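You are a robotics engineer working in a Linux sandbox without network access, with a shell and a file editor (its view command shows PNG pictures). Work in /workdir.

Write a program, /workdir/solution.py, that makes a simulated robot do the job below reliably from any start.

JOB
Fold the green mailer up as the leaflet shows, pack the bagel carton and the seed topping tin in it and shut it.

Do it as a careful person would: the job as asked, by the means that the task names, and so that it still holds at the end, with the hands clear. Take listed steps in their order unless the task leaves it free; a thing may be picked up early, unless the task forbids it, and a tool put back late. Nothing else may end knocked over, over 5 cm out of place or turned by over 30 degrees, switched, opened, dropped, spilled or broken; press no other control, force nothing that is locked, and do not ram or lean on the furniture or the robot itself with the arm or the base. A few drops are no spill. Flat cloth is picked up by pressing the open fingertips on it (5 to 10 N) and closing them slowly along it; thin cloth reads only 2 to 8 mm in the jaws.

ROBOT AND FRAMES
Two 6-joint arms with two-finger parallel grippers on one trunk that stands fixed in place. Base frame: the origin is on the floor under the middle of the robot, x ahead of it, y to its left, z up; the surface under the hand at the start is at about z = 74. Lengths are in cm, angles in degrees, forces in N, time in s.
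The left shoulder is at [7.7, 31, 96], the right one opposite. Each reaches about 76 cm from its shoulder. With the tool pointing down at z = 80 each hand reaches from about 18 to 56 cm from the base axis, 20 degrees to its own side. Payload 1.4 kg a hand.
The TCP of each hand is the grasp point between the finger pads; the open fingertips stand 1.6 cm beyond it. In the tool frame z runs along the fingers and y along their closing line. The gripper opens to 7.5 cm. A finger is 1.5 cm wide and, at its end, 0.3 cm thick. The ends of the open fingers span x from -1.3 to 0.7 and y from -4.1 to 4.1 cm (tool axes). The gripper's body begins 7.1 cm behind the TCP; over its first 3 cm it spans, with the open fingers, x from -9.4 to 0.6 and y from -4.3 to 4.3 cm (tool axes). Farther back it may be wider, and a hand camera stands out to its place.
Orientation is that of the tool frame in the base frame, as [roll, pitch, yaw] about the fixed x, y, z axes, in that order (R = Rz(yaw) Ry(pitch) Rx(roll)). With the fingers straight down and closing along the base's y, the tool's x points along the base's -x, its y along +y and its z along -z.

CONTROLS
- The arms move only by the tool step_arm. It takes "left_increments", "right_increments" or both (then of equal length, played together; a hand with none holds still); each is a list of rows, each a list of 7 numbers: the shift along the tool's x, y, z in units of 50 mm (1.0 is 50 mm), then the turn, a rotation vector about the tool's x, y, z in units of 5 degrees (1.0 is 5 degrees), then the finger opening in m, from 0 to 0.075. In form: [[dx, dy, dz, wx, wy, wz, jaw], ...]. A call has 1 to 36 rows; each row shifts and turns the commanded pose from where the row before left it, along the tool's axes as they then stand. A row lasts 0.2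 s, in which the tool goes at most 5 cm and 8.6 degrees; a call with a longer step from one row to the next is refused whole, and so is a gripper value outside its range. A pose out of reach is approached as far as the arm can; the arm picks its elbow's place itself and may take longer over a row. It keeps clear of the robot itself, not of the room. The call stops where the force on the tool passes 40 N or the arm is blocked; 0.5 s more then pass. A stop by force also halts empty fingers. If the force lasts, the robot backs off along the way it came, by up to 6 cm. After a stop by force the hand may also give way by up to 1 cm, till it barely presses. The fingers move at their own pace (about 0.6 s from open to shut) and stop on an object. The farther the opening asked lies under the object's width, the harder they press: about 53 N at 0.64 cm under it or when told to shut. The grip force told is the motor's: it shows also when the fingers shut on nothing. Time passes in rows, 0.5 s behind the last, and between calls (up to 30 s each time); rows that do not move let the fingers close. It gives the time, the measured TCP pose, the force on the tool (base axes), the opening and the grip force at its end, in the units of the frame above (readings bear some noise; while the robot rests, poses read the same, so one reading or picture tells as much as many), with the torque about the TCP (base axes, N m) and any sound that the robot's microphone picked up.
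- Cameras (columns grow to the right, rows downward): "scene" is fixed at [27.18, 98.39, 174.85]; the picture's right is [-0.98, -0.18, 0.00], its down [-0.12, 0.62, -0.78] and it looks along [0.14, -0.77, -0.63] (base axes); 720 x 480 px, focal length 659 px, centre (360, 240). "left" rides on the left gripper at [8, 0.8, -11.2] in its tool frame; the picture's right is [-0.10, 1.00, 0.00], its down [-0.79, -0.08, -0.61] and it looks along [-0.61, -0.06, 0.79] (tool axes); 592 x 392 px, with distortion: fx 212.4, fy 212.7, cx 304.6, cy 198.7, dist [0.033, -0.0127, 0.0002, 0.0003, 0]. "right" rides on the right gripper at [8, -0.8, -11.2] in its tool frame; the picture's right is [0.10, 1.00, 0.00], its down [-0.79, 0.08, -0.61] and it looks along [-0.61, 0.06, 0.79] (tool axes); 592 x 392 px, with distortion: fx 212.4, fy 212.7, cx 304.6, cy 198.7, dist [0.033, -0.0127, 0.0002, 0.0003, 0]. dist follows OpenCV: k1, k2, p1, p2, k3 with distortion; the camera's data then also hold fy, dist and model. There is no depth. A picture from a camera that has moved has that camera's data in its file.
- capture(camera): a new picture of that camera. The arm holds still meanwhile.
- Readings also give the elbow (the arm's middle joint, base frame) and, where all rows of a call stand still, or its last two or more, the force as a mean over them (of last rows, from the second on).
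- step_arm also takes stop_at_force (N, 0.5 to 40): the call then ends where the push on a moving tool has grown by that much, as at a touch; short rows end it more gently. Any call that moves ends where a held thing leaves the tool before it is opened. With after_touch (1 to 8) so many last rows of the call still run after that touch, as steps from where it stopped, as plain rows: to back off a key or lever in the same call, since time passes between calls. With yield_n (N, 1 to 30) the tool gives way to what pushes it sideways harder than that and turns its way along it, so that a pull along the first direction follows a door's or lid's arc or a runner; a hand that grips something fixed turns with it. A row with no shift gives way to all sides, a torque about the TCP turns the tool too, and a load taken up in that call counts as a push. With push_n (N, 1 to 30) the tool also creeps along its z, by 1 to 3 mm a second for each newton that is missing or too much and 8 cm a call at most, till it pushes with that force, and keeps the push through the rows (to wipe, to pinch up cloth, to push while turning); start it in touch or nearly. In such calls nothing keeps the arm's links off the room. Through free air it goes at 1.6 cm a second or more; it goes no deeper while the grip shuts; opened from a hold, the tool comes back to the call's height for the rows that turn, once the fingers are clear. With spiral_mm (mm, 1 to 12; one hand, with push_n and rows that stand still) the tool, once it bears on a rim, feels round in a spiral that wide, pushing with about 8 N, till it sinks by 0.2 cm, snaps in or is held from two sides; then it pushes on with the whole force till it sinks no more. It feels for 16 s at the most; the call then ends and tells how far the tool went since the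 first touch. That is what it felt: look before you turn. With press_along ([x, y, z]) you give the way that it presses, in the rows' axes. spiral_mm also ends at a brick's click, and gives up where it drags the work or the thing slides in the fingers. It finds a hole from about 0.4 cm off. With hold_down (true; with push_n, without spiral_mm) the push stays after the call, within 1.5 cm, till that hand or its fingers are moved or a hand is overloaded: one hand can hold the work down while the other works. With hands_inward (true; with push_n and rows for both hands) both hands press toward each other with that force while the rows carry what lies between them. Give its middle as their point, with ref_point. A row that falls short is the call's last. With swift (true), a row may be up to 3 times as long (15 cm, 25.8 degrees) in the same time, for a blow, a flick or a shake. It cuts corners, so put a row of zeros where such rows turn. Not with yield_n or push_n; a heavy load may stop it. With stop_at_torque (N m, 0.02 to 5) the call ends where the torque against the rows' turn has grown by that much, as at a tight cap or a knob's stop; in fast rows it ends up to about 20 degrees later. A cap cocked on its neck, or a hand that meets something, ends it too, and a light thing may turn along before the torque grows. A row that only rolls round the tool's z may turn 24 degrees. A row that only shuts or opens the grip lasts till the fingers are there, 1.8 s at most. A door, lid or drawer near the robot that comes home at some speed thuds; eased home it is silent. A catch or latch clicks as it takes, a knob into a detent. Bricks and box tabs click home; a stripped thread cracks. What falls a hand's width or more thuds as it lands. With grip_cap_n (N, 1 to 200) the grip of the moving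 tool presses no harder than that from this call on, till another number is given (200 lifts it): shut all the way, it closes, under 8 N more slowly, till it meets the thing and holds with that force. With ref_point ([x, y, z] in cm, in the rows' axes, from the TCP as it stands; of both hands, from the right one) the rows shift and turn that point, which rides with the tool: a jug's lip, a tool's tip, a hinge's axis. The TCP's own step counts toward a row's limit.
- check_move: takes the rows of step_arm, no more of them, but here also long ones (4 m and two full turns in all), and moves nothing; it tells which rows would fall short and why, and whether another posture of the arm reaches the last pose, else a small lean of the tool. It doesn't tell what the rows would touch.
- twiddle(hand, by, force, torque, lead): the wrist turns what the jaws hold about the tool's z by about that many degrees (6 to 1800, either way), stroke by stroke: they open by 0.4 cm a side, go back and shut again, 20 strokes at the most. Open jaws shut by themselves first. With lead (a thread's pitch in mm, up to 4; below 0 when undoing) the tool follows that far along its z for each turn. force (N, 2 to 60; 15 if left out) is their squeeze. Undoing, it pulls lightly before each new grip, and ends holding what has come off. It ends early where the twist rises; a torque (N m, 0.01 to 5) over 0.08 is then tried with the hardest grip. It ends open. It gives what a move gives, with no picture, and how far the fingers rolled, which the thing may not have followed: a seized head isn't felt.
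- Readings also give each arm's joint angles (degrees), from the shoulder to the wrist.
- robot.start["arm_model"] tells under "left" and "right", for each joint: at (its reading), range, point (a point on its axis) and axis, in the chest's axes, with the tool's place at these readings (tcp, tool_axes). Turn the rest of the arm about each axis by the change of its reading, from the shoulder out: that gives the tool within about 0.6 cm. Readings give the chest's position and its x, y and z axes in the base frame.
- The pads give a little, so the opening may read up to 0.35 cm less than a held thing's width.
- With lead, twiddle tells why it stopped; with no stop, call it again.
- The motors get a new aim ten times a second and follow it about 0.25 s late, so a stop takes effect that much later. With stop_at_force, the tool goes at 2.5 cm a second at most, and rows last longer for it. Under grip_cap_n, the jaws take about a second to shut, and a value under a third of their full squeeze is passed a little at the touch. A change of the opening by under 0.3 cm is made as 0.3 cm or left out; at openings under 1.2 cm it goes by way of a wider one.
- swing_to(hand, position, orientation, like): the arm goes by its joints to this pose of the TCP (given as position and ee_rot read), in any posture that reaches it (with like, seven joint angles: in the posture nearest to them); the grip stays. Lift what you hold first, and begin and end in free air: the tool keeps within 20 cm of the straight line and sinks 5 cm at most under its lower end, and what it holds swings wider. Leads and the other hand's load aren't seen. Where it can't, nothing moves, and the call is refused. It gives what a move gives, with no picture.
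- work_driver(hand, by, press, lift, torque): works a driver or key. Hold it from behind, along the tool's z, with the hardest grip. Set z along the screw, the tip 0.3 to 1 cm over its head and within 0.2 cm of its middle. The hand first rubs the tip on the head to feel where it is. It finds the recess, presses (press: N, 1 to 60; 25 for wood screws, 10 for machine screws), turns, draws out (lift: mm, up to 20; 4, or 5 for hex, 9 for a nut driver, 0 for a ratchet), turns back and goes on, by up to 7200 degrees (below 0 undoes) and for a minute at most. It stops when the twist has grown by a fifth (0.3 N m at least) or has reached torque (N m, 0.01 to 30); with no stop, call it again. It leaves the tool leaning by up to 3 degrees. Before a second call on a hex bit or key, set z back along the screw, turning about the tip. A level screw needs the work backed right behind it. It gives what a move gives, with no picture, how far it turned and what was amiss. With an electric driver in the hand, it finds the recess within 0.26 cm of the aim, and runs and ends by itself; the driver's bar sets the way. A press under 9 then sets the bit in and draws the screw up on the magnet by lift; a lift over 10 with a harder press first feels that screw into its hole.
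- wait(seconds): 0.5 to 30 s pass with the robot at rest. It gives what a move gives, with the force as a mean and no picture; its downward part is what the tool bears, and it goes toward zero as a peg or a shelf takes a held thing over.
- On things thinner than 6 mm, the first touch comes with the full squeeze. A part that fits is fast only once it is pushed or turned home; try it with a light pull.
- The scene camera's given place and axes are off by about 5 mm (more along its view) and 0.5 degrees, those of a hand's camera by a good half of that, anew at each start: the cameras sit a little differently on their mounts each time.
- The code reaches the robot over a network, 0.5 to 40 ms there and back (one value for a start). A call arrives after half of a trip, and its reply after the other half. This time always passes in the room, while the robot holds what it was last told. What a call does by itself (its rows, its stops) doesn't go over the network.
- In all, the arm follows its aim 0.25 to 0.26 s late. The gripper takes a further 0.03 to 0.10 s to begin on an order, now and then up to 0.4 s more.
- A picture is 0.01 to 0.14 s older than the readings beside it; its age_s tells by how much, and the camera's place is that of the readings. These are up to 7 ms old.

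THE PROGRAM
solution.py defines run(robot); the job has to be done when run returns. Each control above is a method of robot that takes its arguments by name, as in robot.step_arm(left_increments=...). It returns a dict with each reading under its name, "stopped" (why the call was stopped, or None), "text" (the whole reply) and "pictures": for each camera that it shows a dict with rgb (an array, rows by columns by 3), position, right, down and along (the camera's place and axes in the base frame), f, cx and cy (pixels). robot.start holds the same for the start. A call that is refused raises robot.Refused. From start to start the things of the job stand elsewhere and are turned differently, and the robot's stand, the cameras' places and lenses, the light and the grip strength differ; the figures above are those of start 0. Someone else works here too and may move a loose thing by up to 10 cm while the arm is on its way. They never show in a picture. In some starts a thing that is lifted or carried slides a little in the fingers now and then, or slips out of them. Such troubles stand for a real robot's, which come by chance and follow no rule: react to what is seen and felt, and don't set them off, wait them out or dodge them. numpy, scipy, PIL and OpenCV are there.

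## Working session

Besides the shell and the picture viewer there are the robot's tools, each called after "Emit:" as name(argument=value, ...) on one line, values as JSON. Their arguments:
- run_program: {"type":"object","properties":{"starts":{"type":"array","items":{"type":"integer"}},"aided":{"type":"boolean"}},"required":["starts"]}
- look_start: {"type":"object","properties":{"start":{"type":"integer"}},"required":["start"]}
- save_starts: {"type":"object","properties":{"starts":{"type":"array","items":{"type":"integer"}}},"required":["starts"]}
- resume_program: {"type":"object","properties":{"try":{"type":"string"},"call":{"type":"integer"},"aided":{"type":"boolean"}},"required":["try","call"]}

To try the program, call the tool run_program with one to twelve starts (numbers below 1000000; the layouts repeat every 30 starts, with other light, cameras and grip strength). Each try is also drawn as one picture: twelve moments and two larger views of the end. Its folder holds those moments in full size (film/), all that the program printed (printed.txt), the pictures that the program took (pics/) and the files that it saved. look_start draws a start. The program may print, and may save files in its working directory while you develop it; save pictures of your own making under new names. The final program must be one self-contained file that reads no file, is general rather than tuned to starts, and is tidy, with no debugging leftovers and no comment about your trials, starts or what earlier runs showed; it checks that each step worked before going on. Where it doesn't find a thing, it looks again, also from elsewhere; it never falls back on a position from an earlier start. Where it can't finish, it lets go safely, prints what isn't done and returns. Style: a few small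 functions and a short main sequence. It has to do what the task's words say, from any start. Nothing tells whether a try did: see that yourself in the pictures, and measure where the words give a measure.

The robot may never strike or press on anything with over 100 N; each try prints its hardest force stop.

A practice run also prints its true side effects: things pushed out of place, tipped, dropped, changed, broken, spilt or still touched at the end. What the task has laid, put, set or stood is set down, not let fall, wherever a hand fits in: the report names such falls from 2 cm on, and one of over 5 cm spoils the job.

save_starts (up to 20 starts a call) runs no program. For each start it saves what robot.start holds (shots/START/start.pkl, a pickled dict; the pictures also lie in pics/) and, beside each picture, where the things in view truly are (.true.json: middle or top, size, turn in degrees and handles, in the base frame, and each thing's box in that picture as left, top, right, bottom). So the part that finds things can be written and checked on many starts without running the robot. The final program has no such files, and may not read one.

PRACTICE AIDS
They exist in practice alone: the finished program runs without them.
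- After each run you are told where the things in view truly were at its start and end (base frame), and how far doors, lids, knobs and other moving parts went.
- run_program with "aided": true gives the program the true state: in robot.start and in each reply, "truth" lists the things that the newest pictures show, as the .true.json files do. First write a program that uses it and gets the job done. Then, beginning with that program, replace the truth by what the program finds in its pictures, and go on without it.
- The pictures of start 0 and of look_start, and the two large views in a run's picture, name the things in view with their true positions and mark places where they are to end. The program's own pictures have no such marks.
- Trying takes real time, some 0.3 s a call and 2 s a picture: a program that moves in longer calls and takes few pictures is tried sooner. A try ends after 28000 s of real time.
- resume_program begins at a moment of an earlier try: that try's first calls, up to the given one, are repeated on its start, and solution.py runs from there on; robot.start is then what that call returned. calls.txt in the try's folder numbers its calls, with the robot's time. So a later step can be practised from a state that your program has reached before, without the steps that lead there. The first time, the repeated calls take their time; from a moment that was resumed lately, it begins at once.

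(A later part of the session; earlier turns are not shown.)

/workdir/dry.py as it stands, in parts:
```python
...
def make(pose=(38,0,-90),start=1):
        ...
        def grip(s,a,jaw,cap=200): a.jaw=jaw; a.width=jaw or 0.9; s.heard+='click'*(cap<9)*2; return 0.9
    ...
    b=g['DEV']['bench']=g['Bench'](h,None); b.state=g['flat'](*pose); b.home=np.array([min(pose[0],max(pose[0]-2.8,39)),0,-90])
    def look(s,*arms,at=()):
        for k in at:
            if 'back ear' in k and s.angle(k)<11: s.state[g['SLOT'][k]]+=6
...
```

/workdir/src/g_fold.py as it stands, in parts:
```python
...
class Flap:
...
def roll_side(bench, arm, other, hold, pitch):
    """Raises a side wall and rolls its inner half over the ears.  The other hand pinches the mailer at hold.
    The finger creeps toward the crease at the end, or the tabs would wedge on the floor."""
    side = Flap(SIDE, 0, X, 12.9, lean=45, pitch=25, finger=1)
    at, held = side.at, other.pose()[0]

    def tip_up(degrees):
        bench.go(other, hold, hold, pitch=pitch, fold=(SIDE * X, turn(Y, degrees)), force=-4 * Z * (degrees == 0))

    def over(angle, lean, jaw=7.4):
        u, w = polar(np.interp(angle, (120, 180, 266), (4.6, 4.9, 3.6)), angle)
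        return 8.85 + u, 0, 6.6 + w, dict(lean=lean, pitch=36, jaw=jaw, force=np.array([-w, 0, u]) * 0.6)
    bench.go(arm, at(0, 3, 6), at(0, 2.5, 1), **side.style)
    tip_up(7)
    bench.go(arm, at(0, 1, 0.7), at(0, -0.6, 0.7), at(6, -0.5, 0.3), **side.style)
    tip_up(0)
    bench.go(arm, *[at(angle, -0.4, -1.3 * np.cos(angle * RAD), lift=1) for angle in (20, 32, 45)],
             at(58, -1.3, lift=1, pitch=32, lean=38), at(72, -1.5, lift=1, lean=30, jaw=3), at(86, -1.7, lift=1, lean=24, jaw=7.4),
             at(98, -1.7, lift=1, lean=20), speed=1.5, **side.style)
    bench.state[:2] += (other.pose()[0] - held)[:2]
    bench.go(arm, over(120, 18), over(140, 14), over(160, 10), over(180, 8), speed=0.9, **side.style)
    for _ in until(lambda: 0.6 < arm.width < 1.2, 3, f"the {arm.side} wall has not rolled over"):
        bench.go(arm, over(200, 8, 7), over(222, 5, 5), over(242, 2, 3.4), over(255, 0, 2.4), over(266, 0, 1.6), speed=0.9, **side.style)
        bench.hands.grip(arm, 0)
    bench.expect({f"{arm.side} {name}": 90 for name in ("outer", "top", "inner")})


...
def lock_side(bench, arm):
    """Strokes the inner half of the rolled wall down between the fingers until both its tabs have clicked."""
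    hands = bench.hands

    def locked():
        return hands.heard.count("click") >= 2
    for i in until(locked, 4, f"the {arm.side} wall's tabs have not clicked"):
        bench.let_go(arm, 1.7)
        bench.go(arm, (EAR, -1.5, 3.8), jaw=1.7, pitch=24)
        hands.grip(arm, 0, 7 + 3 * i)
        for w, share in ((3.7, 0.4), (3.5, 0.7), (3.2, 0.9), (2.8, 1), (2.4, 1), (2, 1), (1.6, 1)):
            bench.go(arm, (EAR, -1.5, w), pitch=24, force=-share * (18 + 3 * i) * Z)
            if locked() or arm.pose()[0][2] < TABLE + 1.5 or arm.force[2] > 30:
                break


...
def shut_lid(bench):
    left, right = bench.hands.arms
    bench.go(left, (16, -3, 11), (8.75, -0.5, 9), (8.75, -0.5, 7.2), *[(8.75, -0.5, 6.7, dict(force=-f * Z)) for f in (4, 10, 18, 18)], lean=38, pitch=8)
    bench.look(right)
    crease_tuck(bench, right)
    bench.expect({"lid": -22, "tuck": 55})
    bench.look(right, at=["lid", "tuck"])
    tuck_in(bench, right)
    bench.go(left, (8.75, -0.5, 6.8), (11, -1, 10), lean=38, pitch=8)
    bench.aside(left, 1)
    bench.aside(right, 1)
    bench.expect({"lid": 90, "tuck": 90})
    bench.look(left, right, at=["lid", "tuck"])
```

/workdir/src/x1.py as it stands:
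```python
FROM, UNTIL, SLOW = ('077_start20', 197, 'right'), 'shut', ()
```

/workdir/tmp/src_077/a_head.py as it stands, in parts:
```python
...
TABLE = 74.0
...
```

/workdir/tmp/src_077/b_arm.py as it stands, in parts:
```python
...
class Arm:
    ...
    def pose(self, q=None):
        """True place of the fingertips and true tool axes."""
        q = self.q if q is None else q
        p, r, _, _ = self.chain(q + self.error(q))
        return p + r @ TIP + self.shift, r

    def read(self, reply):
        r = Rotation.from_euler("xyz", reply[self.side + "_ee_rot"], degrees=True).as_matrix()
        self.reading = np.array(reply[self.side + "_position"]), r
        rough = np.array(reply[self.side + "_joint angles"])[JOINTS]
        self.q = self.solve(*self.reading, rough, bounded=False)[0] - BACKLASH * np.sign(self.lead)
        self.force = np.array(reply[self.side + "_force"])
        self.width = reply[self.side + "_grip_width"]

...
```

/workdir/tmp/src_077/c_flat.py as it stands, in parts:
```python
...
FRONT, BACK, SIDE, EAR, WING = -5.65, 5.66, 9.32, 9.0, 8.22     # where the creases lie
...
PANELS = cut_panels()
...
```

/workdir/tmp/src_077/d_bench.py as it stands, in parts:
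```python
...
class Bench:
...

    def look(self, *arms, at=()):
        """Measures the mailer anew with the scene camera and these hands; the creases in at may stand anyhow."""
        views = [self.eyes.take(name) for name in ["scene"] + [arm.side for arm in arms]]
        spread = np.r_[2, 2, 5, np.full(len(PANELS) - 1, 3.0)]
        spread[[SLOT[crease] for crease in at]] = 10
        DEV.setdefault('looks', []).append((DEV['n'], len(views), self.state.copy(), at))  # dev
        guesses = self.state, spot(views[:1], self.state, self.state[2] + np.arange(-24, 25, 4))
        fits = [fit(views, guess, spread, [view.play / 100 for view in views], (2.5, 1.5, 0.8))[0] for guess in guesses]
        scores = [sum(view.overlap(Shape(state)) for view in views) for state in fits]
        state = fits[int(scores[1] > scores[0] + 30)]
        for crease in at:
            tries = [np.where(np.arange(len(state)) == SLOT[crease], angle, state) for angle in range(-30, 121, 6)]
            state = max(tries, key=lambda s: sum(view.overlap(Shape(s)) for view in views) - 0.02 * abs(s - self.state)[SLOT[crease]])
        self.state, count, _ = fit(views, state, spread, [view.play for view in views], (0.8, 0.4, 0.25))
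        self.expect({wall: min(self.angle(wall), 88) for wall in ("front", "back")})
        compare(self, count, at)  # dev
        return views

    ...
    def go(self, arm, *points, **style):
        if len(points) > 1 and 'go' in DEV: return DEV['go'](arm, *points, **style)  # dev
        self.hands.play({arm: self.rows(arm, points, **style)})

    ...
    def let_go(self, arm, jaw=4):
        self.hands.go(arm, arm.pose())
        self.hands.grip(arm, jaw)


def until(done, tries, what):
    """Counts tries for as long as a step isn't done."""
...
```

```bash
cd /workdir && awk '/STAGE right/,0' runs/078_start20/log.txt | cut -c1-200 | sed -e 's/  */ /g' | head -200
```

```text
STAGE right 197
198 R(24.6 -0.1 0.9) e(-0.1 -0.1 -0.1) F(3 -0 2) j0.0/42 
199 L(-9.3 3.0 3.7) e(0.1 0.1 0.2) F(2 0 -0) j0.2/55 M(39.9 0.1 -89 tilt6) lbe=88 low=6 
200 R(21.4 -0.4 1.4) e(-0.2 -0.4 -0.2) F(-0 -2 -1) j0.0/42 
201 L(-9.0 2.8 3.6) e(0.0 -0.1 0.1) F(-3 -2 7) j0.2/55 M(39.8 0.1 -89) lbe=89 riw=4 row=10 rwt=5 
202 R(11.1 -0.0 9.8) e(-0.2 -0.0 -0.1) F(6 -4 2) j7.4/0 M(39.9 0.1 -88) lbe=88 rbe=90 rfe=92 riw=12 row=90 rwt=14 
203 R(8.2 -0.4 5.7) e(0.6 -0.3 -0.4) F(2 -2 3) j7.4/0 lbe=89 rfe=93 riw=25 rwt=77 
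204 R(9.0 0.0 3.2) e(-0.5 0.0 0.2) F(-4 1 0) j1.8/11 M(39.9 -0.1 -88) fw=83 lbe=87 rbe=89 rfe=90 riw=80 row=89 rwt=85 
205 R(9.3 0.0 3.2) e(-0.1 0.0 0.2) F(-0 -2 0) j0.9/54 rbe=90 riw=111 row=90 rwt=69 
206 R(9.3 0.0 3.2) e(-0.1 0.0 0.2) F(-2 -1 -0) j0.9/54 rwt=70 
207 R(9.2 0.0 3.3) e(-0.1 0.0 0.1) F(-3 2 -0) j0.9/53 lbe=88 
208 R(9.0 0.1 3.3) e(-0.3 0.0 0.1) F(-3 2 -1) j1.8/1 fw=82 rfe=89 riw=101 row=89 rwt=69 
209 R(8.7 -1.3 3.9) e(-0.3 0.2 0.1) F(2 -3 -1) j1.7/1 M(39.5 0.1 -90) lbe=90 rbe=89 riw=97 
210 R(8.8 -1.4 3.9) e(-0.2 0.1 0.1) F(4 -4 1) j0.9/36 bw=90 rbe=90 rfe=90 riw=110 row=90 rwt=70 
211 R(8.8 -1.4 3.9) e(-0.2 0.1 0.1) F(3 -4 2) j0.9/36 
212 R(8.9 -1.5 3.7) e(-0.1 0.0 0.0) F(-3 2 12) j0.9/36 bw=89 
213 R(8.9 -1.5 3.6) e(-0.1 -0.0 0.1) F(-1 2 13) j0.9/36 
214 R(9.0 -1.8 3.4) e(0.0 -0.3 0.2) F(-1 0 22) j0.9/36 
215 R(9.1 -1.8 3.3) e(0.1 -0.3 0.5) F(-1 -0 26) j0.9/37 
216 R(9.1 -1.9 3.2) e(0.1 -0.4 0.8) F(-2 -3 29) j0.9/36 
217 R(9.1 -1.9 2.9) e(0.1 -0.4 0.9) F(-1 -1 30) j0.9/36 
218 R(9.2 -1.9 2.9) e(0.1 -0.4 1.3) F(-0 -3 32) j0.9/37 
219 R(8.9 -1.4 3.8) e(-0.3 0.6 0.9) F(-1 -3 9) j0.9/36 
220 R(8.8 -1.4 3.8) e(-0.3 0.6 0.9) F(-0 -1 4) j1.7/1 M(39.6 0.1 -90) bw=90 fw=82 rfe=89 riw=103 row=89 rwt=68 
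221 R(8.8 -1.3 3.9) e(-0.2 0.2 0.1) F(-4 3 -2) j1.7/1 riw=101 
222 R(8.9 -1.3 3.9) e(-0.1 0.2 0.1) F(-1 2 0) j0.9/10 rfe=90 riw=111 row=90 rwt=69 
223 R(8.9 -1.3 3.9) e(-0.1 0.2 0.1) F(-0 2 1) j0.9/10 
224 R(8.9 -1.4 3.7) e(-0.1 0.1 0.0) F(-2 2 12) j0.9/10 
225 R(9.0 -1.5 3.5) e(-0.1 -0.0 -0.0) F(0 1 18) j0.9/12 fw=82 riw=108 rwt=72 
226 R(9.1 -1.7 2.8) e(0.1 -0.2 -0.4) F(-0 2 18) j0.9/12 fw=83 riw=104 rwt=76 
227 R(9.2 -1.8 2.1) e(0.2 -0.3 -0.7) F(-0 0 16) j0.9/13 riw=100 rwt=80 ['heard: click, click']
228 R(9.0 -1.4 2.4) e(-0.2 0.4 0.3) F(1 -1 3) j0.9/11 fw=88 
229 R(9.1 -1.6 2.3) e(-0.1 0.2 0.2) F(-0 -0 2) j2.6/0 rwt=79 
230 R(9.0 -2.9 9.0) e(-0.0 0.1 -0.0) F(-0 2 -3) j2.6/0 
231 R(9.0 -3.0 9.9) e(0.0 -0.0 -0.1) F(2 -0 -4) j2.6/0 
232 R(18.9 -1.1 14.0) e(-0.1 -0.1 0.0) F(-1 -6 -2) j7.0/0 fw=88 
 SEE (39.5 0.1 -90.2) err (-0.14 -0.00 -0.15) 358 rfe=98/90 rt=90/79 ri=90/100 
STAGE left 234
235 R(8.9 -0.0 2.7) e(-0.1 0.0 0.1) F(3 -6 3) j3.0/0 rbe=90 rfe=90 riw=100 
236 R(8.7 0.1 2.8) e(-0.3 0.1 0.2) F(0 -1 1) j0.9/55 fw=88 riw=101 rwt=80 
237 R(8.7 0.1 2.8) e(-0.3 0.1 0.2) F(0 -2 1) j0.9/55 
238 L(-8.8 2.8 3.7) e(0.0 0.1 0.1) F(-4 -3 1) j0.2/55 
239 L(-8.8 2.8 3.7) e(0.0 0.1 0.1) F(-1 -1 -1) j3.0/0 
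240 L(-10.0 -2.0 10.1) e(-0.0 0.0 0.1) F(1 3 -3) j3.0/0 rwt=79 
241 L(-10.1 -2.1 11.1) e(-0.1 -0.1 0.0) F(-1 -0 -3) j3.0/0 
242 L(-19.0 -1.2 13.8) e(0.0 -0.1 -0.2) F(-1 -6 -2) j7.0/0 
244 left lfe=90
 SEE (39.4 0.2 -90.3) err (-0.15 0.07 -0.32) 317 rfe=98/90 rt=89/79 ri=90/101 
245 L(-24.7 -0.1 0.9) e(0.1 -0.1 -0.1) F(-1 0 3) j0.0/41 
246 R(9.2 0.3 2.8) e(-0.2 0.3 0.2) F(-2 3 -1) j0.9/55 M(39.7 0.0 -90 tilt7) 
247 L(-21.6 -0.3 1.4) e(0.0 -0.3 -0.1) F(0 2 -5) j0.0/42 
248 R(9.1 -0.2 2.7) e(0.1 -0.2 0.1) F(5 -5 7) j0.9/55 M(39.4 -0.2 -91) liw=3 low=7 lwt=3 rwt=80 
249 L(-11.1 0.1 9.9) e(0.2 0.1 0.1) F(-5 -6 1) j7.4/0 M(39.5 -0.3 -91) lbe=90 liw=10 low=90 lwt=12 
250 L(-8.1 -0.2 5.8) e(-0.5 -0.2 -0.3) F(-4 -2 3) j7.4/0 liw=11 lwt=90 
251 L(-8.7 0.0 3.2) e(0.7 0.0 0.2) F(5 3 1) j2.0/23 M(39.5 0.1 -91) liw=70 low=89 lwt=93 rwt=79 
252 L(-8.8 0.0 3.3) e(0.6 0.0 0.3) F(1 0 4) j1.8/55 M(39.5 0.1 -91 tilt1) lbe=89 liw=78 lwt=88 rwt=80 
253 L(-8.8 0.0 3.3) e(0.6 0.0 0.3) F(2 0 2) j1.8/54 lwt=87 
254 L(-8.9 -0.6 2.8) e(0.5 -0.6 -0.2) F(8 4 -2) j1.8/10 M(39.6 0.2 -91) lbe=90 liw=88 lwt=80 rwt=79 
255 L(-9.3 -0.5 2.8) e(0.1 -0.5 -0.2) F(1 -1 1) j0.9/55 liw=108 low=90 lwt=72 
256 L(-9.3 -0.5 2.8) e(0.1 -0.5 -0.2) F(3 1 -1) j0.9/55 
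257 L(-9.2 -0.5 2.8) e(0.1 -0.0 -0.0) F(3 1 -1) j0.9/55 
258 L(-9.2 -0.5 2.8) e(0.1 -0.0 -0.0) F(2 2 0) j1.8/0 liw=104 lwt=75 
259 L(-9.1 -1.6 3.7) e(-0.1 -0.1 -0.1) F(-2 -5 1) j1.8/0 
260 L(-9.2 -1.6 3.8) e(-0.2 -0.1 -0.0) F(-2 -3 0) j0.9/21 liw=103 lwt=77 
261 L(-9.2 -1.6 3.7) e(-0.2 -0.1 -0.1) F(-3 -3 -0) j0.9/21 
262 L(-9.2 -1.7 3.7) e(-0.2 -0.2 -0.0) F(0 0 10) j0.9/22 
263 L(-9.2 -1.8 3.6) e(-0.2 -0.3 0.1) F(1 2 15) j0.9/22 
264 L(-9.2 -1.8 3.5) e(-0.2 -0.3 0.3) F(-2 -3 22) j0.9/22 liw=102 lwt=78 
265 L(-9.3 -2.0 3.3) e(-0.3 -0.5 0.5) F(-1 -3 25) j0.9/22 liw=101 lwt=80 ['heard: click, click']
266 L(-9.2 -1.7 3.7) e(0.1 0.3 0.4) F(-3 -1 6) j0.9/22 
267 L(-9.2 -1.6 3.7) e(0.1 0.4 0.4) F(1 1 1) j2.6/0 fw=89 liw=100 
268 L(-9.1 -3.2 8.9) e(-0.1 -0.2 -0.1) F(-1 1 -4) j2.6/0 
269 L(-9.1 -3.3 9.8) e(-0.0 -0.1 -0.1) F(-1 2 -2) j2.6/0 
270 L(-19.0 -1.2 13.9) e(0.0 -0.1 -0.1) F(0 -6 -2) j7.0/0 bw=90 
271 R(8.2 0.5 2.7) e(-0.2 0.2 0.1) F(-1 0 1) j0.9/55 M(39.8 0.4 -91) 
272 R(8.2 0.6 2.7) e(-0.2 0.2 0.1) F(1 -0 2) j2.5/0 rwt=78 
273 R(9.1 -3.1 8.8) e(0.1 -0.1 -0.2) F(-1 1 -6) j2.5/0 M(39.8 0.3 -91) 
274 R(9.2 -3.2 9.7) e(0.0 -0.0 -0.1) F(-0 0 -2) j2.5/0 liw=100 
275 R(18.8 -0.8 13.8) e(-0.2 0.1 -0.2) F(0 -5 -3) j7.0/0 lbe=90 
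277 left fw=89
278 right bw=90 liw=100
 SEE (39.6 0.4 -91.1) err (-0.15 0.14 -0.06) 476 lid=4/0 lt=89/80 li=90/100 rfe=98/90 rt=88/78 ri=90/101 
STAGE carton 278
279 L(-26.0 -4.1 12.8) e(-0.0 -0.1 -0.1) F(1 -3 -1) j7.0/0 
280 R(25.9 -4.0 13.0) e(-0.1 0.0 -0.0) F(-1 -5 -1) j7.0/0 
281 L(-36.8 11.7 8.0) e(-0.0 0.0 0.1) F(1 -0 1) j7.5/0 
 ITEM bagel (52.2 37.3 1.2) (52.2 37.0 75.1 1.0)
283 L(-37.2 11.7 1.0) e(-0.1 -0.1 0.1) F(1 -5 4) j7.5/0 
284 L(-37.2 11.6 0.9) e(-0.0 -0.2 0.0) F(-1 0 0) j7.5/0 
285 L(-37.0 11.6 0.9) e(0.1 -0.2 0.0) F(1 -5 1) j7.5/0 
286 L(-37.1 11.7 0.9) e(0.1 -0.1 0.1) F(1 -6 1) j7.5/0 
287 L(-37.1 11.8 0.9) e(0.0 0.0 0.1) F(1 -4 1) j5.5/8 
288 L(-37.1 11.8 0.9) e(0.0 0.0 0.1) F(1 -3 1) j5.5/8 
289 L(-37.0 11.5 8.3) e(0.1 -0.3 -0.6) F(0 5 -4) j5.5/7 
290 L(-24.0 -3.6 10.4) e(-0.0 -0.1 -0.0) F(0 5 -1) j5.5/7 
291 L(-0.1 -0.6 8.2) e(-0.1 -0.1 -0.2) F(-0 -2 -0) j5.5/8 
292 L(-0.1 -0.4 8.3) e(-0.1 0.1 -0.1) F(-5 -5 -2) j5.5/8 
293 L(-0.1 -0.4 8.3) e(-0.1 0.1 -0.1) F(-1 -1 -3) j5.5/7 
294 L(-0.1 -0.4 8.3) e(-0.1 0.1 -0.1) F(7 7 -1) j5.5/7 
295 L(-0.1 0.3 1.8) e(-0.1 -0.3 0.4) F(1 0 5) j5.5/7 
296 L(-0.0 0.3 1.9) e(-0.0 -0.3 0.4) F(-1 -0 0) j6.4/0 M(39.7 0.4 -91) 
297 L(-0.1 -0.3 6.6) e(-0.1 -0.1 -0.3) F(0 2 -3) j6.4/0 
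298 left lfe=90 low=90 lwt=80 rfe=90
in tray [40.06 0.52 88.8 ]
299 L(-26.0 -4.9 12.3) e(0.0 -0.1 -0.0) F(1 1 -0) j6.4/0 
301 left rbe=90
302 right lfe=90
 SEE (39.6 0.5 -90.5) err (-0.12 0.07 0.53) 422 lt=86/80 li=90/100 rfe=98/90 rt=87/78 ri=90/101 
STAGE tin 302
303 L(-26.0 -4.2 13.0) e(0.0 -0.1 -0.0) F(1 -5 -2) j7.0/0 
304 R(25.9 -4.2 12.9) e(-0.1 -0.2 -0.1) F(-1 3 2) j7.0/0 
305 R(37.1 26.3 8.2) e(0.1 0.4 0.5) F(0 -0 1) j7.5/0 bw=90 fw=89 
306 right rbe=90 riw=101 rwt=78
 ITEM seed (65.1 -36.8 30.6) (65.1 -36.6 74.8 -48.0)
307 R(37.0 25.9 0.9) e(-0.0 0.1 0.3) F(1 5 2) j7.5/0 
308 R(37.0 25.9 0.9) e(-0.0 0.1 0.2) F(-0 1 1) j7.5/0 
309 R(37.0 25.9 0.9) e(-0.0 0.1 0.2) F(0 1 2) j7.5/0 
310 R(37.0 25.9 0.8) e(-0.0 0.0 0.2) F(1 -0 1) j7.5/0 
311 R(37.0 25.8 0.5) e(-0.1 -0.0 -0.1) F(-1 -4 2) j5.3/12 
312 R(37.0 25.8 0.5) e(-0.1 -0.0 -0.1) F(-1 -4 1) j5.3/10 
313 R(36.8 25.9 8.2) e(-0.1 0.1 -0.4) F(-0 5 -2) j5.3/11 
314 R(24.0 -3.2 10.3) e(-0.0 -0.0 -0.2) F(1 6 -0) j5.2/11 rfe=90 
315 R(-0.2 -0.0 8.4) e(-0.2 0.2 -0.0) F(-1 1 0) j5.2/10 
316 R(-0.0 -0.1 8.2) e(-0.0 0.1 -0.2) F(-8 6 -2) j5.2/10 
317 R(0.3 -0.4 8.0) e(0.3 -0.2 -0.4) F(-2 4 -2) j5.2/11 
318 R(0.0 -0.2 8.2) e(0.0 -0.1 -0.2) F(1 0 -1) j5.2/10 
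319 R(-0.2 0.5 3.7) e(-0.2 -0.1 0.2) F(1 -3 6) j5.2/10 
320 R(-0.1 0.5 3.6) e(-0.1 -0.1 0.1) F(-1 -0 1) j6.2/0 
321 R(0.1 -0.1 6.8) e(0.1 -0.1 -0.2) F(-2 4 -3) j6.2/0 
322 right lfe=90 liw=100 row=90
in tray [40.24 0.81 30.6 ]
323 R(26.0 -4.5 12.2) e(-0.0 -0.0 -0.1) F(-2 -1 -3) j6.2/0 
 SEE (39.7 0.4 -90.5) err (0.03 0.00 0.53) 432 li=90/100 rfe=98/90 rt=84/78 ri=90/101 
STAGE wings 326
327 L(-4.8 5.9 13.0) e(0.2 -0.0 -0.0) F(-2 0 4) j5.0/0 bw=90 fw=89 
328 L(-4.9 5.8 12.8) e(0.1 -0.1 -0.2) F(-1 1 4) j0.2/55 M(39.9 0.3 -91) 
329 scene riw=101 row=90
 SEE (39.8 0.4 -90.0) err (-0.14 0.10 0.97) 327 li=90/100 rfe=98/90 rt=84/78 ri=90/101 
331 R(12.0 8.6 12.8) e(0.3 0.7 -0.2) F(2 -1 0) j7.0/0 M(39.6 0.1 -91) rlw=13 
332 R(4.8 5.5 12.3) e(0.3 -0.4 -0.7) F(1 -9 -0) j1.1/1 M(40.0 0.1 -90) rfe=90 rlw=168 
333 R(4.8 5.5 12.3) e(0.3 -0.3 -0.7) F(2 -5 -0) j0.8/36 M(39.9 0.2 -91) rlw=172 
334 R(4.8 5.5 12.3) e(0.3 -0.3 -0.7) F(2 -4 -1) j0.8/37 
335 L(-4.7 5.8 12.8) e(0.2 -0.0 -0.2) F(-1 -1 0) j4.0/0 M(40.0 0.3 -92) 
336 L(-18.0 5.5 14.9) e(0.0 -0.1 -0.1) F(3 -8 -1) j4.0/0 fw=89 
 SEE (40.2 0.6 -89.7) err (0.23 0.34 2.31) 373 li=90/100 lw=4/0 rfe=98/90 rt=84/78 ri=90/101 !!
339 L(-12.1 8.4 12.8) e(-0.3 0.6 -0.2) F(-2 -4 -0) j7.0/0 M(39.5 0.6 -91) llw=16 low=90 
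340 L(-5.0 5.7 12.3) e(-0.5 -0.1 -0.7) F(-3 -4 -0) j1.1/2 M(40.2 0.7 -94) liw=100 llw=168 
341 L(-4.9 5.7 12.2) e(-0.5 -0.2 -0.8) F(-3 -3 1) j0.7/34 M(40.2 0.4 -92) llw=172 
342 L(-4.9 5.7 12.2) e(-0.5 -0.2 -0.8) F(-3 -3 1) j0.7/34 
343 R(4.9 5.3 12.4) e(0.2 -0.1 -0.6) F(1 -2 0) j2.5/0 M(40.6 0.0 -88) rlw=153 
344 R(13.9 3.1 14.1) e(-0.1 -0.1 0.1) F(-4 -5 -1) j7.4/0 M(40.6 -0.1 -88) rlw=103 
345 R(13.9 3.1 14.8) e(0.0 -0.0 -0.3) F(-1 -1 -2) j7.4/0 M(40.6 -0.1 -87) lfe=90 
346 R(19.0 -1.2 13.8) e(-0.0 -0.0 -0.2) F(1 2 -0) j7.1/0 M(40.6 -0.2 -87) rfe=90 
347 L(-4.8 5.6 12.3) e(-0.4 -0.2 -0.7) F(-2 -5 -0) j2.5/0 M(41.2 -0.4 -90) llw=141 
348 L(-13.9 3.1 14.0) e(0.1 -0.0 -0.0) F(2 -4 0) j7.4/0 M(41.2 -0.5 -90) llw=102 rbe=90 riw=101 
349 L(-13.9 3.0 14.5) e(-0.0 -0.1 -0.5) F(-0 -0 -2) j7.4/0 
350 L(-19.1 -1.0 13.9) e(-0.1 -0.1 -0.1) F(-0 2 -0) j7.1/0 
352 left bw=90 fw=89
 SEE (41.0 -0.4 -90.2) err (-0.18 0.13 -0.21) 492 lfe=82/90 li=90/100 lw=102/102 rfe=98/90 rt=84/78 ri=90/101 rw=104/103 
STAGE shut 353
354 L(-9.0 -0.9 6.4) e(-0.3 -0.4 -0.3) F(-0 1 20) j0.0/39 
 SEE (41.1 -0.4 -90.1) err (-0.14 0.09 -0.07) 292 lfe=82/90 li=90/100 rfe=98/90 rt=84/78 ri=90/101 
357 R(2.0 5.7 21.3) e(-0.0 0.0 0.1) F(5 -7 -2) j4.0/0 
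358 R(1.9 5.6 21.4) e(-0.1 -0.1 0.1) F(4 -6 0) j0.2/55 tf=3 
359 R(1.9 8.0 19.6) e(-0.1 0.2 0.1) F(1 2 0) j0.2/55 bw=89 l=-24 tf=64 
360 R(1.9 7.9 19.6) e(-0.1 0.2 0.1) F(1 1 -2) j3.0/0 l=-23 tf=56 
361 R(1.8 5.5 22.9) e(-0.2 0.3 0.1) F(1 -2 -3) j3.0/0 
363 right lbe=90 lfe=90
 SEE (42.1 -0.4 -90.3) err (0.85 0.07 -0.33) 217 front=82/89 lid=-27/-23 tuck=53/56 lfe=79/90 li=90/100 rfe=98/90 rt=84/78 ri=90/101 !!
364 R(1.8 -0.9 13.9) e(-0.2 2.1 7.0) F(-4 3 7) j4.4/1 bw=91 fw=90 l=32 tf=115 
365 R(1.8 -3.0 7.4) e(-0.2 -0.0 0.5) F(2 -8 5) j4.5/3 M(41.3 -0.5 -90) l=76 riw=101 
366 R(1.9 -5.5 5.9) e(-0.1 0.5 -0.3) F(2 -0 5) j7.4/1 M(41.2 -0.5 -90) fw=89 l=91 tf=88 
367 R(2.0 -6.0 13.9) e(0.0 0.0 -0.2) F(0 0 -2) j7.4/0 bw=91 
368 L(-11.1 -1.3 9.6) e(-0.1 -0.3 -0.4) F(1 -1 -3) j0.0/39 M(41.3 -0.6 -90) riw=101 
369 L(-11.1 -1.4 10.4) e(-0.0 -0.1 -0.3) F(2 1 -2) j0.0/40 
370 L(-19.0 -1.2 13.9) e(-0.1 -0.0 -0.1) F(1 6 2) j7.0/0 row=90 
371 R(2.0 -6.1 14.7) e(-0.0 -0.1 -0.2) F(-1 -0 -3) j7.4/0 
372 R(19.0 -0.9 13.7) e(0.0 0.0 -0.3) F(-0 6 1) j7.1/0 lbe=90 
375 right bw=91 fw=89
 SEE (41.1 -0.5 -90.4) err (-0.16 0.09 -0.43) 540 lid=88/91 tuck=88/88 lfe=80/90 li=90/100 rfe=98/90 rbe=84/90 ri=90/101 
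STAGE end 375
```

View /workdir/runs/078_start20/film.png

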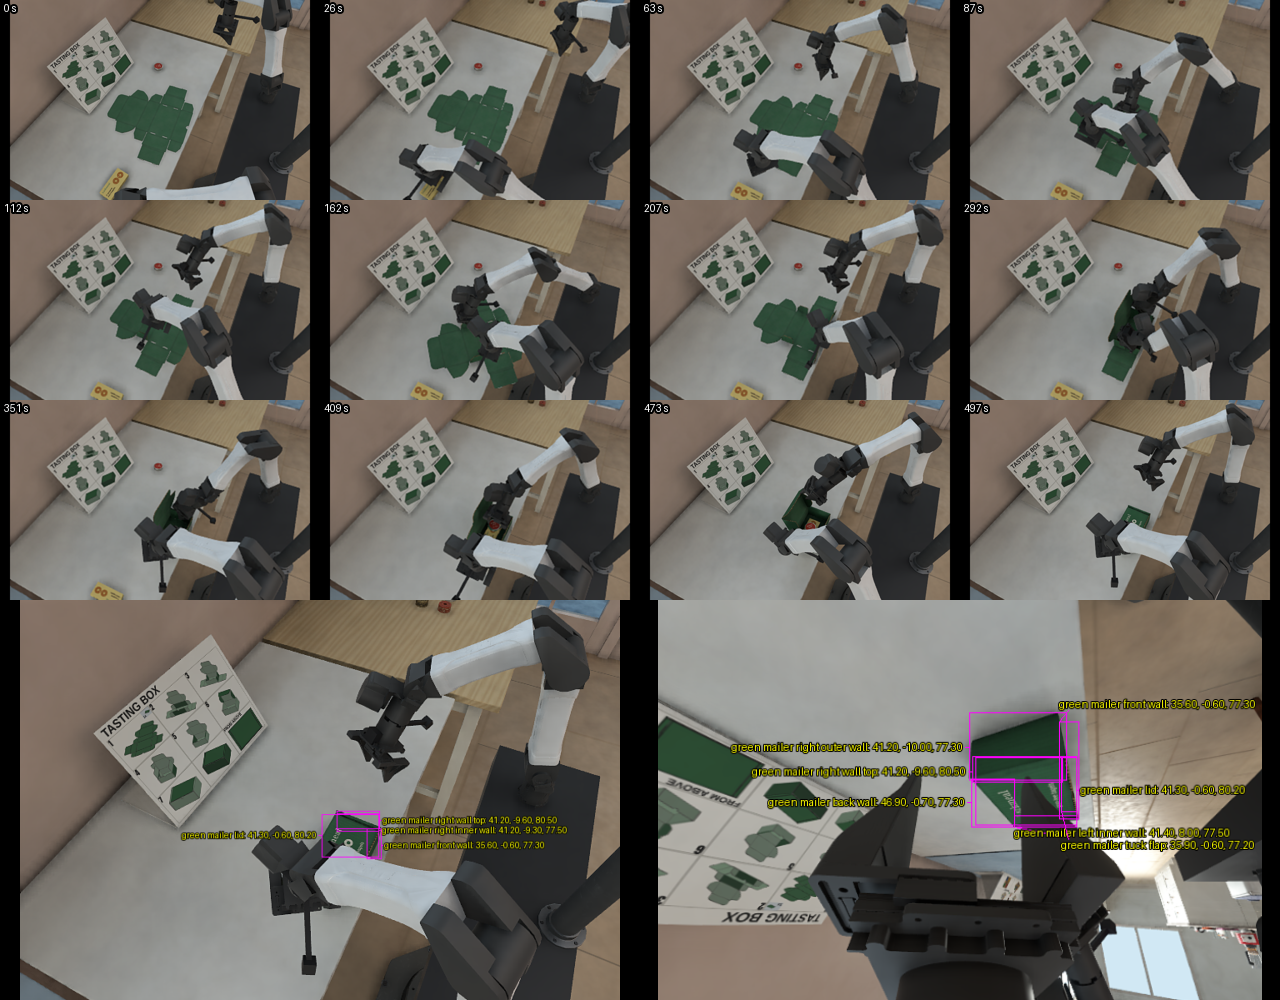

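```bash
cd /workdir && python3 - <<'E'
s=open('src/g_fold.py').read()
s=s.replace('''    for i in until(locked, 4, f"the {arm.side} wall's tabs have not clicked"):
        bench.let_go(arm, 1.7)
        bench.go(arm, (EAR, -1.5, 3.8), jaw=1.7, pitch=24)
        hands.grip(arm, 0, 7 + 3 * i)
        for w, share in ((3.7, 0.4), (3.5, 0.7), (3.2, 0.9), (2.8, 1), (2.4, 1), (2, 1), (1.6, 1)):
            bench.go(arm, (EAR, -1.5, w), pitch=24, force=-share * (18 + 3 * i) * Z)
            if locked() or arm.pose()[0][2] < TABLE + 1.5 or arm.force[2] > 30:
                break
''','''    for i in until(locked, 8, f"the {arm.side} wall's tabs have not clicked"):
        bench.let_go(arm, 2)
        bench.go(arm, (EAR, -1.5, 3.8), jaw=2, pitch=24)
        hands.grip(arm, 0, 8 + i)
        for w, share in ((3.7, 0.4), (3.5, 0.7), (3.2, 0.9), (2.8, 1), (2.4, 1), (2, 1), (1.6, 1)):
            bench.go(arm, (EAR, -1.5, w), pitch=24, force=-share * (19 + i) * Z)
            if locked() or arm.pose()[0][2] < TABLE + 1.5 or arm.force[2] > 30:
                break
''')
s=s.replace('arm.width < 1.2, 3,','arm.width < 1.2, 5,')
s=s.replace('''bench.look(right, at=["lid", "tuck"])
    tuck_in''','''bench.look(right, at=["lid", "tuck"], held=True)
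    tuck_in''')
open('src/g_fold.py','w').write(s)
s=open('src/d_bench.py').read()
s=s.replace("def look(self, *arms, at=()):","def look(self, *arms, at=(), held=False):")
s=s.replace("spread = np.r_[2, 2, 5, np.full(len(PANELS) - 1, 3.0)]","spread = np.r_[np.multiply([2, 2, 5], 0.01 if held else 1), np.full(len(PANELS) - 1, 3.0)]")
s=s.replace("state = fits[int(scores[1] > scores[0] + 30)]","state = fits[int(scores[1] > scores[0] + 30 and not held)]")
open('src/d_bench.py','w').write(s)
s=open('dry.py').read()
s=s.replace("def look(s,*arms,at=()):","def look(s,*arms,at=(),**k):")
open('dry.py','w').write(s)
E
echo "FROM, UNTIL, SLOW = None, 'shut', ()" > src/x1.py; ./mk.sh
```

```text
(no output)
```

Emit:
run_program(starts=[0,2,3,5], aided=true)

```text
start 0: the program ran to its end; ended at 538 s after 404 calls; force stops 0; side effects: none; picture: runs/079_start0/film.png
truly, at the start (base frame, cm): green mailer middle [51.6, 0.7, 74.1], turned 144.0 degrees; bagel carton middle [40.9, 23.3, 75.1], turned 174.0 degrees; green mailer inside top [51.3, 0.4, 74.3], turned 144.0 degrees; seed topping tin middle [59.4, -34.8, 74.8], turned 91.0 degrees; green mailer right lid wing middle [32.8, -7.4, 74.1], turned to 0.0 degrees (shut 90.0, open 0.0); green mailer tuck flap middle [36.6, -20.2, 74.1], turned to -0.0 degrees (shut 90.0, open 0.0); green mailer lid middle [41.4, -13.5, 74.1], turned to -0.0 degrees (shut 90.0, open 0.0); green mailer right back ear middle [37.2, 0.4, 74.1], turned to 0.0 degrees (shut 90.0, open 0.0); green mailer back wall middle [46.4, -6.5, 74.1], turned to -0.0 degrees (shut 90.0, open 0.0); green mailer left lid wing middle [49.9, -19.6, 74.1], turned to 0.0 degrees (shut 90.0, open 0.0); green mailer right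 outer wall middle [41.4, 8.0, 74.1], turned to -0.0 degrees (shut 90.0, open 0.0); green mailer left back ear middle [55.9, -13.0, 74.1], turned to 0.0 degrees (shut 90.0, open 0.0); green mailer right wall top middle [38.6, 10.0, 74.1], turned to 0.0 degrees (shut 90.0, open 0.0); green mailer right inner wall middle [35.8, 12.0, 74.1], turned to 0.0 degrees (shut 90.0, open 0.0); green mailer left outer wall middle [61.7, -6.6, 74.1], turned to -0.0 degrees (shut 90.0, open 0.0); green mailer right front ear middle [47.3, 14.5, 74.1], turned to -0.0 degrees (shut 90.0, open 0.0)
truly, at the end (base frame, cm): green mailer left wall top middle [39.8, 7.9, 80.4], turned to 90.6 degrees (shut 90.0, open 0.0); green mailer right wall top middle [39.6, -10.1, 80.5], turned to 78.9 degrees (shut 90.0, open 0.0); green mailer left outer wall middle [39.8, 8.3, 77.3], turned to 89.6 degrees (shut 90.0, open 0.0); green mailer right outer wall middle [39.6, -10.4, 77.3], turned to 89.7 degrees (shut 90.0, open 0.0); green mailer right inner wall middle [39.6, -9.7, 77.5], turned to 100.4 degrees (shut 90.0, open 0.0); green mailer left inner wall middle [39.8, 7.6, 77.3], turned to 88.7 degrees (shut 90.0, open 0.0); green mailer left lid wing middle [39.9, 6.6, 78.0], turned to 102.1 degrees (shut 90.0, open 0.0); green mailer lid middle [39.7, -1.1, 80.2], turned to 91.2 degrees (shut 90.0, open 0.0); green mailer tuck flap middle [34.3, -1.0, 77.2], turned to 88.4 degrees (shut 90.0, open 0.0); green mailer front wall middle [34.0, -1.0, 77.3], turned to 89.2 degrees (shut 90.0, open 0.0); green mailer back wall middle [45.3, -1.2, 77.3], turned to 91.2 degrees (shut 90.0, open 0.0)
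truly, parts that move: green mailer right lid wing turns from 90 (shut) to 0 (open) degrees: 0 at the start, 0 to 172 on the way, 103 at the end; green mailer tuck flap turns from 90 (shut) to 0 (open) degrees: -0 at the start, -0 to 115.2 on the way, 88.4 at the end; green mailer lid turns from 90 (shut) to 0 (open) degrees: -0 at the start, -21.5 to 91.2 on the way, 91.2 at the end; green mailer right back ear turns from 90 (shut) to 0 (open) degrees: 0 at the start, 0 to 172 on the way, 89.5 at the end; green mailer back wall turns from 90 (shut) to 0 (open) degrees: -0 at the start, -5.7 to 91.2 on the way, 91.2 at the end; green mailer left lid wing turns from 90 (shut) to 0 (open) degrees: 0 at the start, 0 to 172 on the way, 102.1 at the end; green mailer right outer wall turns from 90 (shut) to 0 (open) degrees: -0 at the start, -0 to 90.4 on the way, 89.7 at the end; green mailer left back ear turns from 90 (shut) to 0 (open) degrees: 0 at the start, 0 to 172 on the way, 89.5 at the end

start 2: the program ran to its end; ended at 186 s after 137 calls; force stops 0; side effects: post box is still touched; picture: runs/079_start2/film.png
truly, at the start (base frame, cm): green mailer middle [52.1, -19.0, 74.1], turned 38.0 degrees; bagel carton middle [57.1, 22.1, 75.1], turned -165.0 degrees; green mailer inside top [51.9, -18.7, 74.3], turned 38.0 degrees; seed topping tin middle [56.2, -43.6, 74.8], turned 158.0 degrees; green mailer left inner wall middle [36.8, -30.8, 74.1], turned to 0.0 degrees (shut 90.0, open 0.0); green mailer left wall top middle [39.5, -28.7, 74.1], turned to 0.0 degrees (shut 90.0, open 0.0); green mailer left front ear middle [48.3, -32.9, 74.1], turned to -0.0 degrees (shut 90.0, open 0.0); green mailer left outer wall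 middle [42.2, -26.6, 74.1], turned to -0.0 degrees (shut 90.0, open 0.0); green mailer tuck flap middle [36.4, 1.4, 74.1], turned to -0.0 degrees (shut 90.0, open 0.0)
truly, at the end (base frame, cm): green mailer middle [38.8, 0.2, 74.1], turned -91.0 degrees; bagel carton middle [47.9, 37.2, 75.1], turned 180.0 degrees; green mailer inside top [39.2, 0.2, 74.3], turned -91.0 degrees; seed topping tin middle [56.2, -43.6, 74.8], turned 158.0 degrees; green mailer right outer wall middle [38.6, -12.3, 74.1], turned to 0.0 degrees (shut 90.0, open 0.0); green mailer right back ear middle [47.3, -11.4, 74.2], turned to 0.2 degrees (shut 90.0, open 0.0); green mailer back wall middle [47.6, 0.1, 74.1], turned to -0.0 degrees (shut 90.0, open 0.0); green mailer left back ear middle [47.6, 8.6, 76.6], turned to 101.0 degrees (shut 90.0, open 0.0); green mailer right wall top middle [38.6, -15.8, 74.2], turned to 0.3 degrees (shut 90.0, open 0.0); green mailer right front ear middle [30.0, -11.1, 74.2], turned to 0.3 degrees (shut 90.0, open 0.0); green mailer front wall middle [30.0, 0.4, 74.2], turned to 0.0 degrees (shut 90.0, open 0.0); green mailer left wall top middle [39.0, 16.2, 74.2], turned to 0.2 degrees (shut 90.0, open 0.0); green mailer left lid wing middle [56.4, 10.5, 74.2], turned to 0.3 degrees (shut 90.0, open 0.0); green mailer left inner wall middle [39.1, 19.6, 74.2], turned to 0.0 degrees (shut 90.0, open 0.0); green mailer left outer wall middle [39.0, 12.7, 74.2], turned to 0.0 degrees (shut 90.0, open 0.0); green mailer right inner wall middle [38.5, -19.2, 74.2], turned to 0.1 degrees (shut 90.0, open 0.0)
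truly, parts that move: green mailer left inner wall turns from 90 (shut) to 0 (open) degrees: 0 at the start, 0 to 0 on the way, 0 at the end; green mailer left wall top turns from 90 (shut) to 0 (open) degrees: 0 at the start, 0 to 0.3 on the way, 0.2 at the end; green mailer left front ear turns from 90 (shut) to 0 (open) degrees: -0 at the start, -0 to 0.1 on the way, 0.1 at the end; green mailer left outer wall turns from 90 (shut) to 0 (open) degrees: -0 at the start, -0 to -0 on the way, 0 at the end; green mailer tuck flap turns from 90 (shut) to 0 (open) degrees: -0 at the start, -0 to -0 on the way, 0 at the end; green mailer left back ear turns from 90 (shut) to 0 (open) degrees: 0 at the start, 0 to 172 on the way, 101 at the end; green mailer left lid wing turns from 90 (shut) to 0 (open) degrees: 0 at the start, 0 to 0.3 on the way, 0.3 at the end; green mailer front wall turns from 90 (shut) to 0 (open) degrees: 0 at the start, 0 to 0.1 on the way, 0 at the end

start 3: the program ran to its end; ended at 538 s after 397 calls; force stops 0; side effects: none; picture: runs/079_start3/film.png
truly, at the start (base frame, cm): green mailer middle [43.3, -11.9, 74.1], turned 45.0 degrees; bagel carton middle [56.2, 24.9, 75.1], turned -47.0 degrees; green mailer inside top [43.0, -11.6, 74.3], turned 45.0 degrees; seed topping tin middle [60.6, -44.1, 74.8], turned -171.0 degrees; green mailer left inner wall middle [29.5, -25.5, 74.1], turned to 0.0 degrees (shut 90.0, open 0.0); green mailer left front ear middle [41.2, -26.1, 74.1], turned to -0.0 degrees (shut 90.0, open 0.0); green mailer left wall top middle [31.9, -23.1, 74.1], turned to 0.0 degrees (shut 90.0, open 0.0); green mailer right lid wing middle [38.5, 8.0, 74.1], turned to 0.0 degrees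 (shut 90.0, open 0.0); green mailer left outer wall middle [34.4, -20.7, 74.1], turned to -0.0 degrees (shut 90.0, open 0.0); green mailer tuck flap middle [25.2, 6.4, 74.1], turned to -0.0 degrees (shut 90.0, open 0.0)
truly, at the end (base frame, cm): green mailer left wall top middle [39.4, 8.2, 80.5], turned to 80.8 degrees (shut 90.0, open 0.0); green mailer right wall top middle [39.6, -9.8, 80.5], turned to 78.3 degrees (shut 90.0, open 0.0); green mailer left outer wall middle [39.4, 8.5, 77.3], turned to 89.6 degrees (shut 90.0, open 0.0); green mailer right outer wall middle [39.6, -10.1, 77.3], turned to 89.7 degrees (shut 90.0, open 0.0); green mailer left inner wall middle [39.4, 7.8, 77.5], turned to 98.4 degrees (shut 90.0, open 0.0); green mailer right inner wall middle [39.6, -9.4, 77.5], turned to 100.9 degrees (shut 90.0, open 0.0); green mailer lid middle [39.5, -0.8, 80.2], turned to 91.2 degrees (shut 90.0, open 0.0); green mailer tuck flap middle [34.1, -0.9, 77.2], turned to 88.4 degrees (shut 90.0, open 0.0); green mailer front wall middle [33.8, -0.9, 77.3], turned to 89.2 degrees (shut 90.0, open 0.0); green mailer back wall middle [45.1, -0.7, 77.3], turned to 91.2 degrees (shut 90.0, open 0.0)
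truly, parts that move: green mailer left inner wall turns from 90 (shut) to 0 (open) degrees: 0 at the start, 0 to 103.5 on the way, 98.4 at the end; green mailer left front ear turns from 90 (shut) to 0 (open) degrees: -0 at the start, -30.1 to 172 on the way, 89.5 at the end; green mailer left wall top turns from 90 (shut) to 0 (open) degrees: 0 at the start, 0 to 92.4 on the way, 80.8 at the end; green mailer right lid wing turns from 90 (shut) to 0 (open) degrees: 0 at the start, 0 to 172 on the way, 103.2 at the end; green mailer left outer wall turns from 90 (shut) to 0 (open) degrees: -0 at the start, -0 to 90.4 on the way, 89.6 at the end; green mailer tuck flap turns from 90 (shut) to 0 (open) degrees: -0 at the start, -0.1 to 114.7 on the way, 88.4 at the end; green mailer left back ear turns from 90 (shut) to 0 (open) degrees: 0 at the start, 0 to 172 on the way, 89.5 at the end; green mailer front wall turns from 90 (shut) to 0 (open) degrees: 0 at the start, 0 to 147.7 on the way, 89.2 at the end

start 5: the program ran to its end; ended at 218 s after 164 calls; force stops 0; side effects: post box is still touched; post box back is still touched; picture: runs/079_start5/film.png
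truly, at the start (base frame, cm): green mailer middle [50.5, 4.5, 74.1], turned 122.0 degrees; bagel carton middle [60.8, 37.1, 75.1], turned 13.0 degrees; green mailer inside top [50.1, 4.3, 74.3], turned 122.0 degrees; seed topping tin middle [67.5, -24.2, 74.8], turned 177.0 degrees; green mailer right back ear middle [37.0, 9.5, 74.1], turned to 0.0 degrees (shut 90.0, open 0.0); green mailer right lid wing middle [30.1, 4.0, 74.1], turned to 0.0 degrees (shut 90.0, open 0.0); green mailer right inner wall middle [40.0, 20.9, 74.1], turned to 0.0 degrees (shut 90.0, open 0.0); green mailer right wall top middle [41.9, 18.0, 74.1], turned to 0.0 degrees (shut 90.0, open 0.0); green mailer right outer wall middle [43.8, 15.0, 74.1], turned to -0.0 degrees (shut 90.0, open 0.0); green mailer back wall middle [43.0, -0.2, 74.1], turned to -0.0 degrees (shut 90.0, open 0.0); green mailer lid middle [35.7, -4.9, 74.1], turned to -0.0 degrees (shut 90.0, open 0.0); green mailer right front ear middle [51.6, 18.8, 74.1], turned to -0.0 degrees (shut 90.0, open 0.0); green mailer tuck flap middle [28.8, -9.3, 74.1], turned to -0.0 degrees (shut 90.0, open 0.0); green mailer front wall middle [57.9, 9.2, 74.1], turned to 0.0 degrees (shut 90.0, open 0.0); green mailer left lid wing middle [41.4, -13.8, 74.1], turned to 0.0 degrees (shut 90.0, open 0.0); green mailer left back ear middle [49.3, -9.9, 74.1], turned to 0.0 degrees (shut 90.0, open 0.0)
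truly, at the end (base frame, cm): green mailer middle [42.8, 0.1, 74.1], turned -90.0 degrees; bagel carton middle [60.8, 37.1, 75.1], turned 13.0 degrees; green mailer inside top [43.2, 0.1, 74.3], turned -90.0 degrees; seed topping tin middle [67.5, -24.2, 74.8], turned 177.0 degrees; green mailer left back ear middle [51.5, 8.9, 76.6], turned to 94.0 degrees (shut 90.0, open 0.0); green mailer left outer wall middle [42.8, 12.6, 74.2], turned to 0.0 degrees (shut 90.0, open 0.0); green mailer back wall middle [51.6, 0.1, 74.1], turned to -0.0 degrees (shut 90.0, open 0.0); green mailer right back ear middle [51.4, -8.4, 76.6], turned to 101.3 degrees (shut 90.0, open 0.0); green mailer left wall top middle [42.8, 16.1, 74.2], turned to 0.3 degrees (shut 90.0, open 0.0); green mailer left front ear middle [34.2, 11.7, 74.2], turned to 0.1 degrees (shut 90.0, open 0.0); green mailer front wall middle [34.0, 0.2, 74.2], turned to 0.0 degrees (shut 90.0, open 0.0); green mailer right wall top middle [42.7, -15.9, 74.2], turned to 0.2 degrees (shut 90.0, open 0.0); green mailer right lid wing middle [60.2, -10.5, 74.2], turned to 0.1 degrees (shut 90.0, open 0.0); green mailer right inner wall middle [42.7, -19.3, 74.2], turned to 0.1 degrees (shut 90.0, open 0.0); green mailer right outer wall middle [42.7, -12.4, 74.1], turned to -0.0 degrees (shut 90.0, open 0.0); green mailer left inner wall middle [42.9, 19.5, 74.2], turned to 0.1 degrees (shut 90.0, open 0.0)
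truly, parts that move: green mailer right back ear turns from 90 (shut) to 0 (open) degrees: 0 at the start, 0 to 172 on the way, 101.3 at the end; green mailer right lid wing turns from 90 (shut) to 0 (open) degrees: 0 at the start, 0 to 0.1 on the way, 0.1 at the end; green mailer right inner wall turns from 90 (shut) to 0 (open) degrees: 0 at the start, 0 to 0.1 on the way, 0.1 at the end; green mailer right wall top turns from 90 (shut) to 0 (open) degrees: 0 at the start, 0 to 0.2 on the way, 0.2 at the end; green mailer right outer wall turns from 90 (shut) to 0 (open) degrees: -0 at the start, -0 to -0 on the way, -0 at the end; green mailer back wall turns from 90 (shut) to 0 (open) degrees: -0 at the start, -0 to -0 on the way, -0 at the end; green mailer lid turns from 90 (shut) to 0 (open) degrees: -0 at the start, -0 to -0 on the way, 0 at the end; green mailer right front ear turns from 90 (shut) to 0 (open) degrees: -0 at the start, -0 to 0.1 on the way, 0.1 at the end
```

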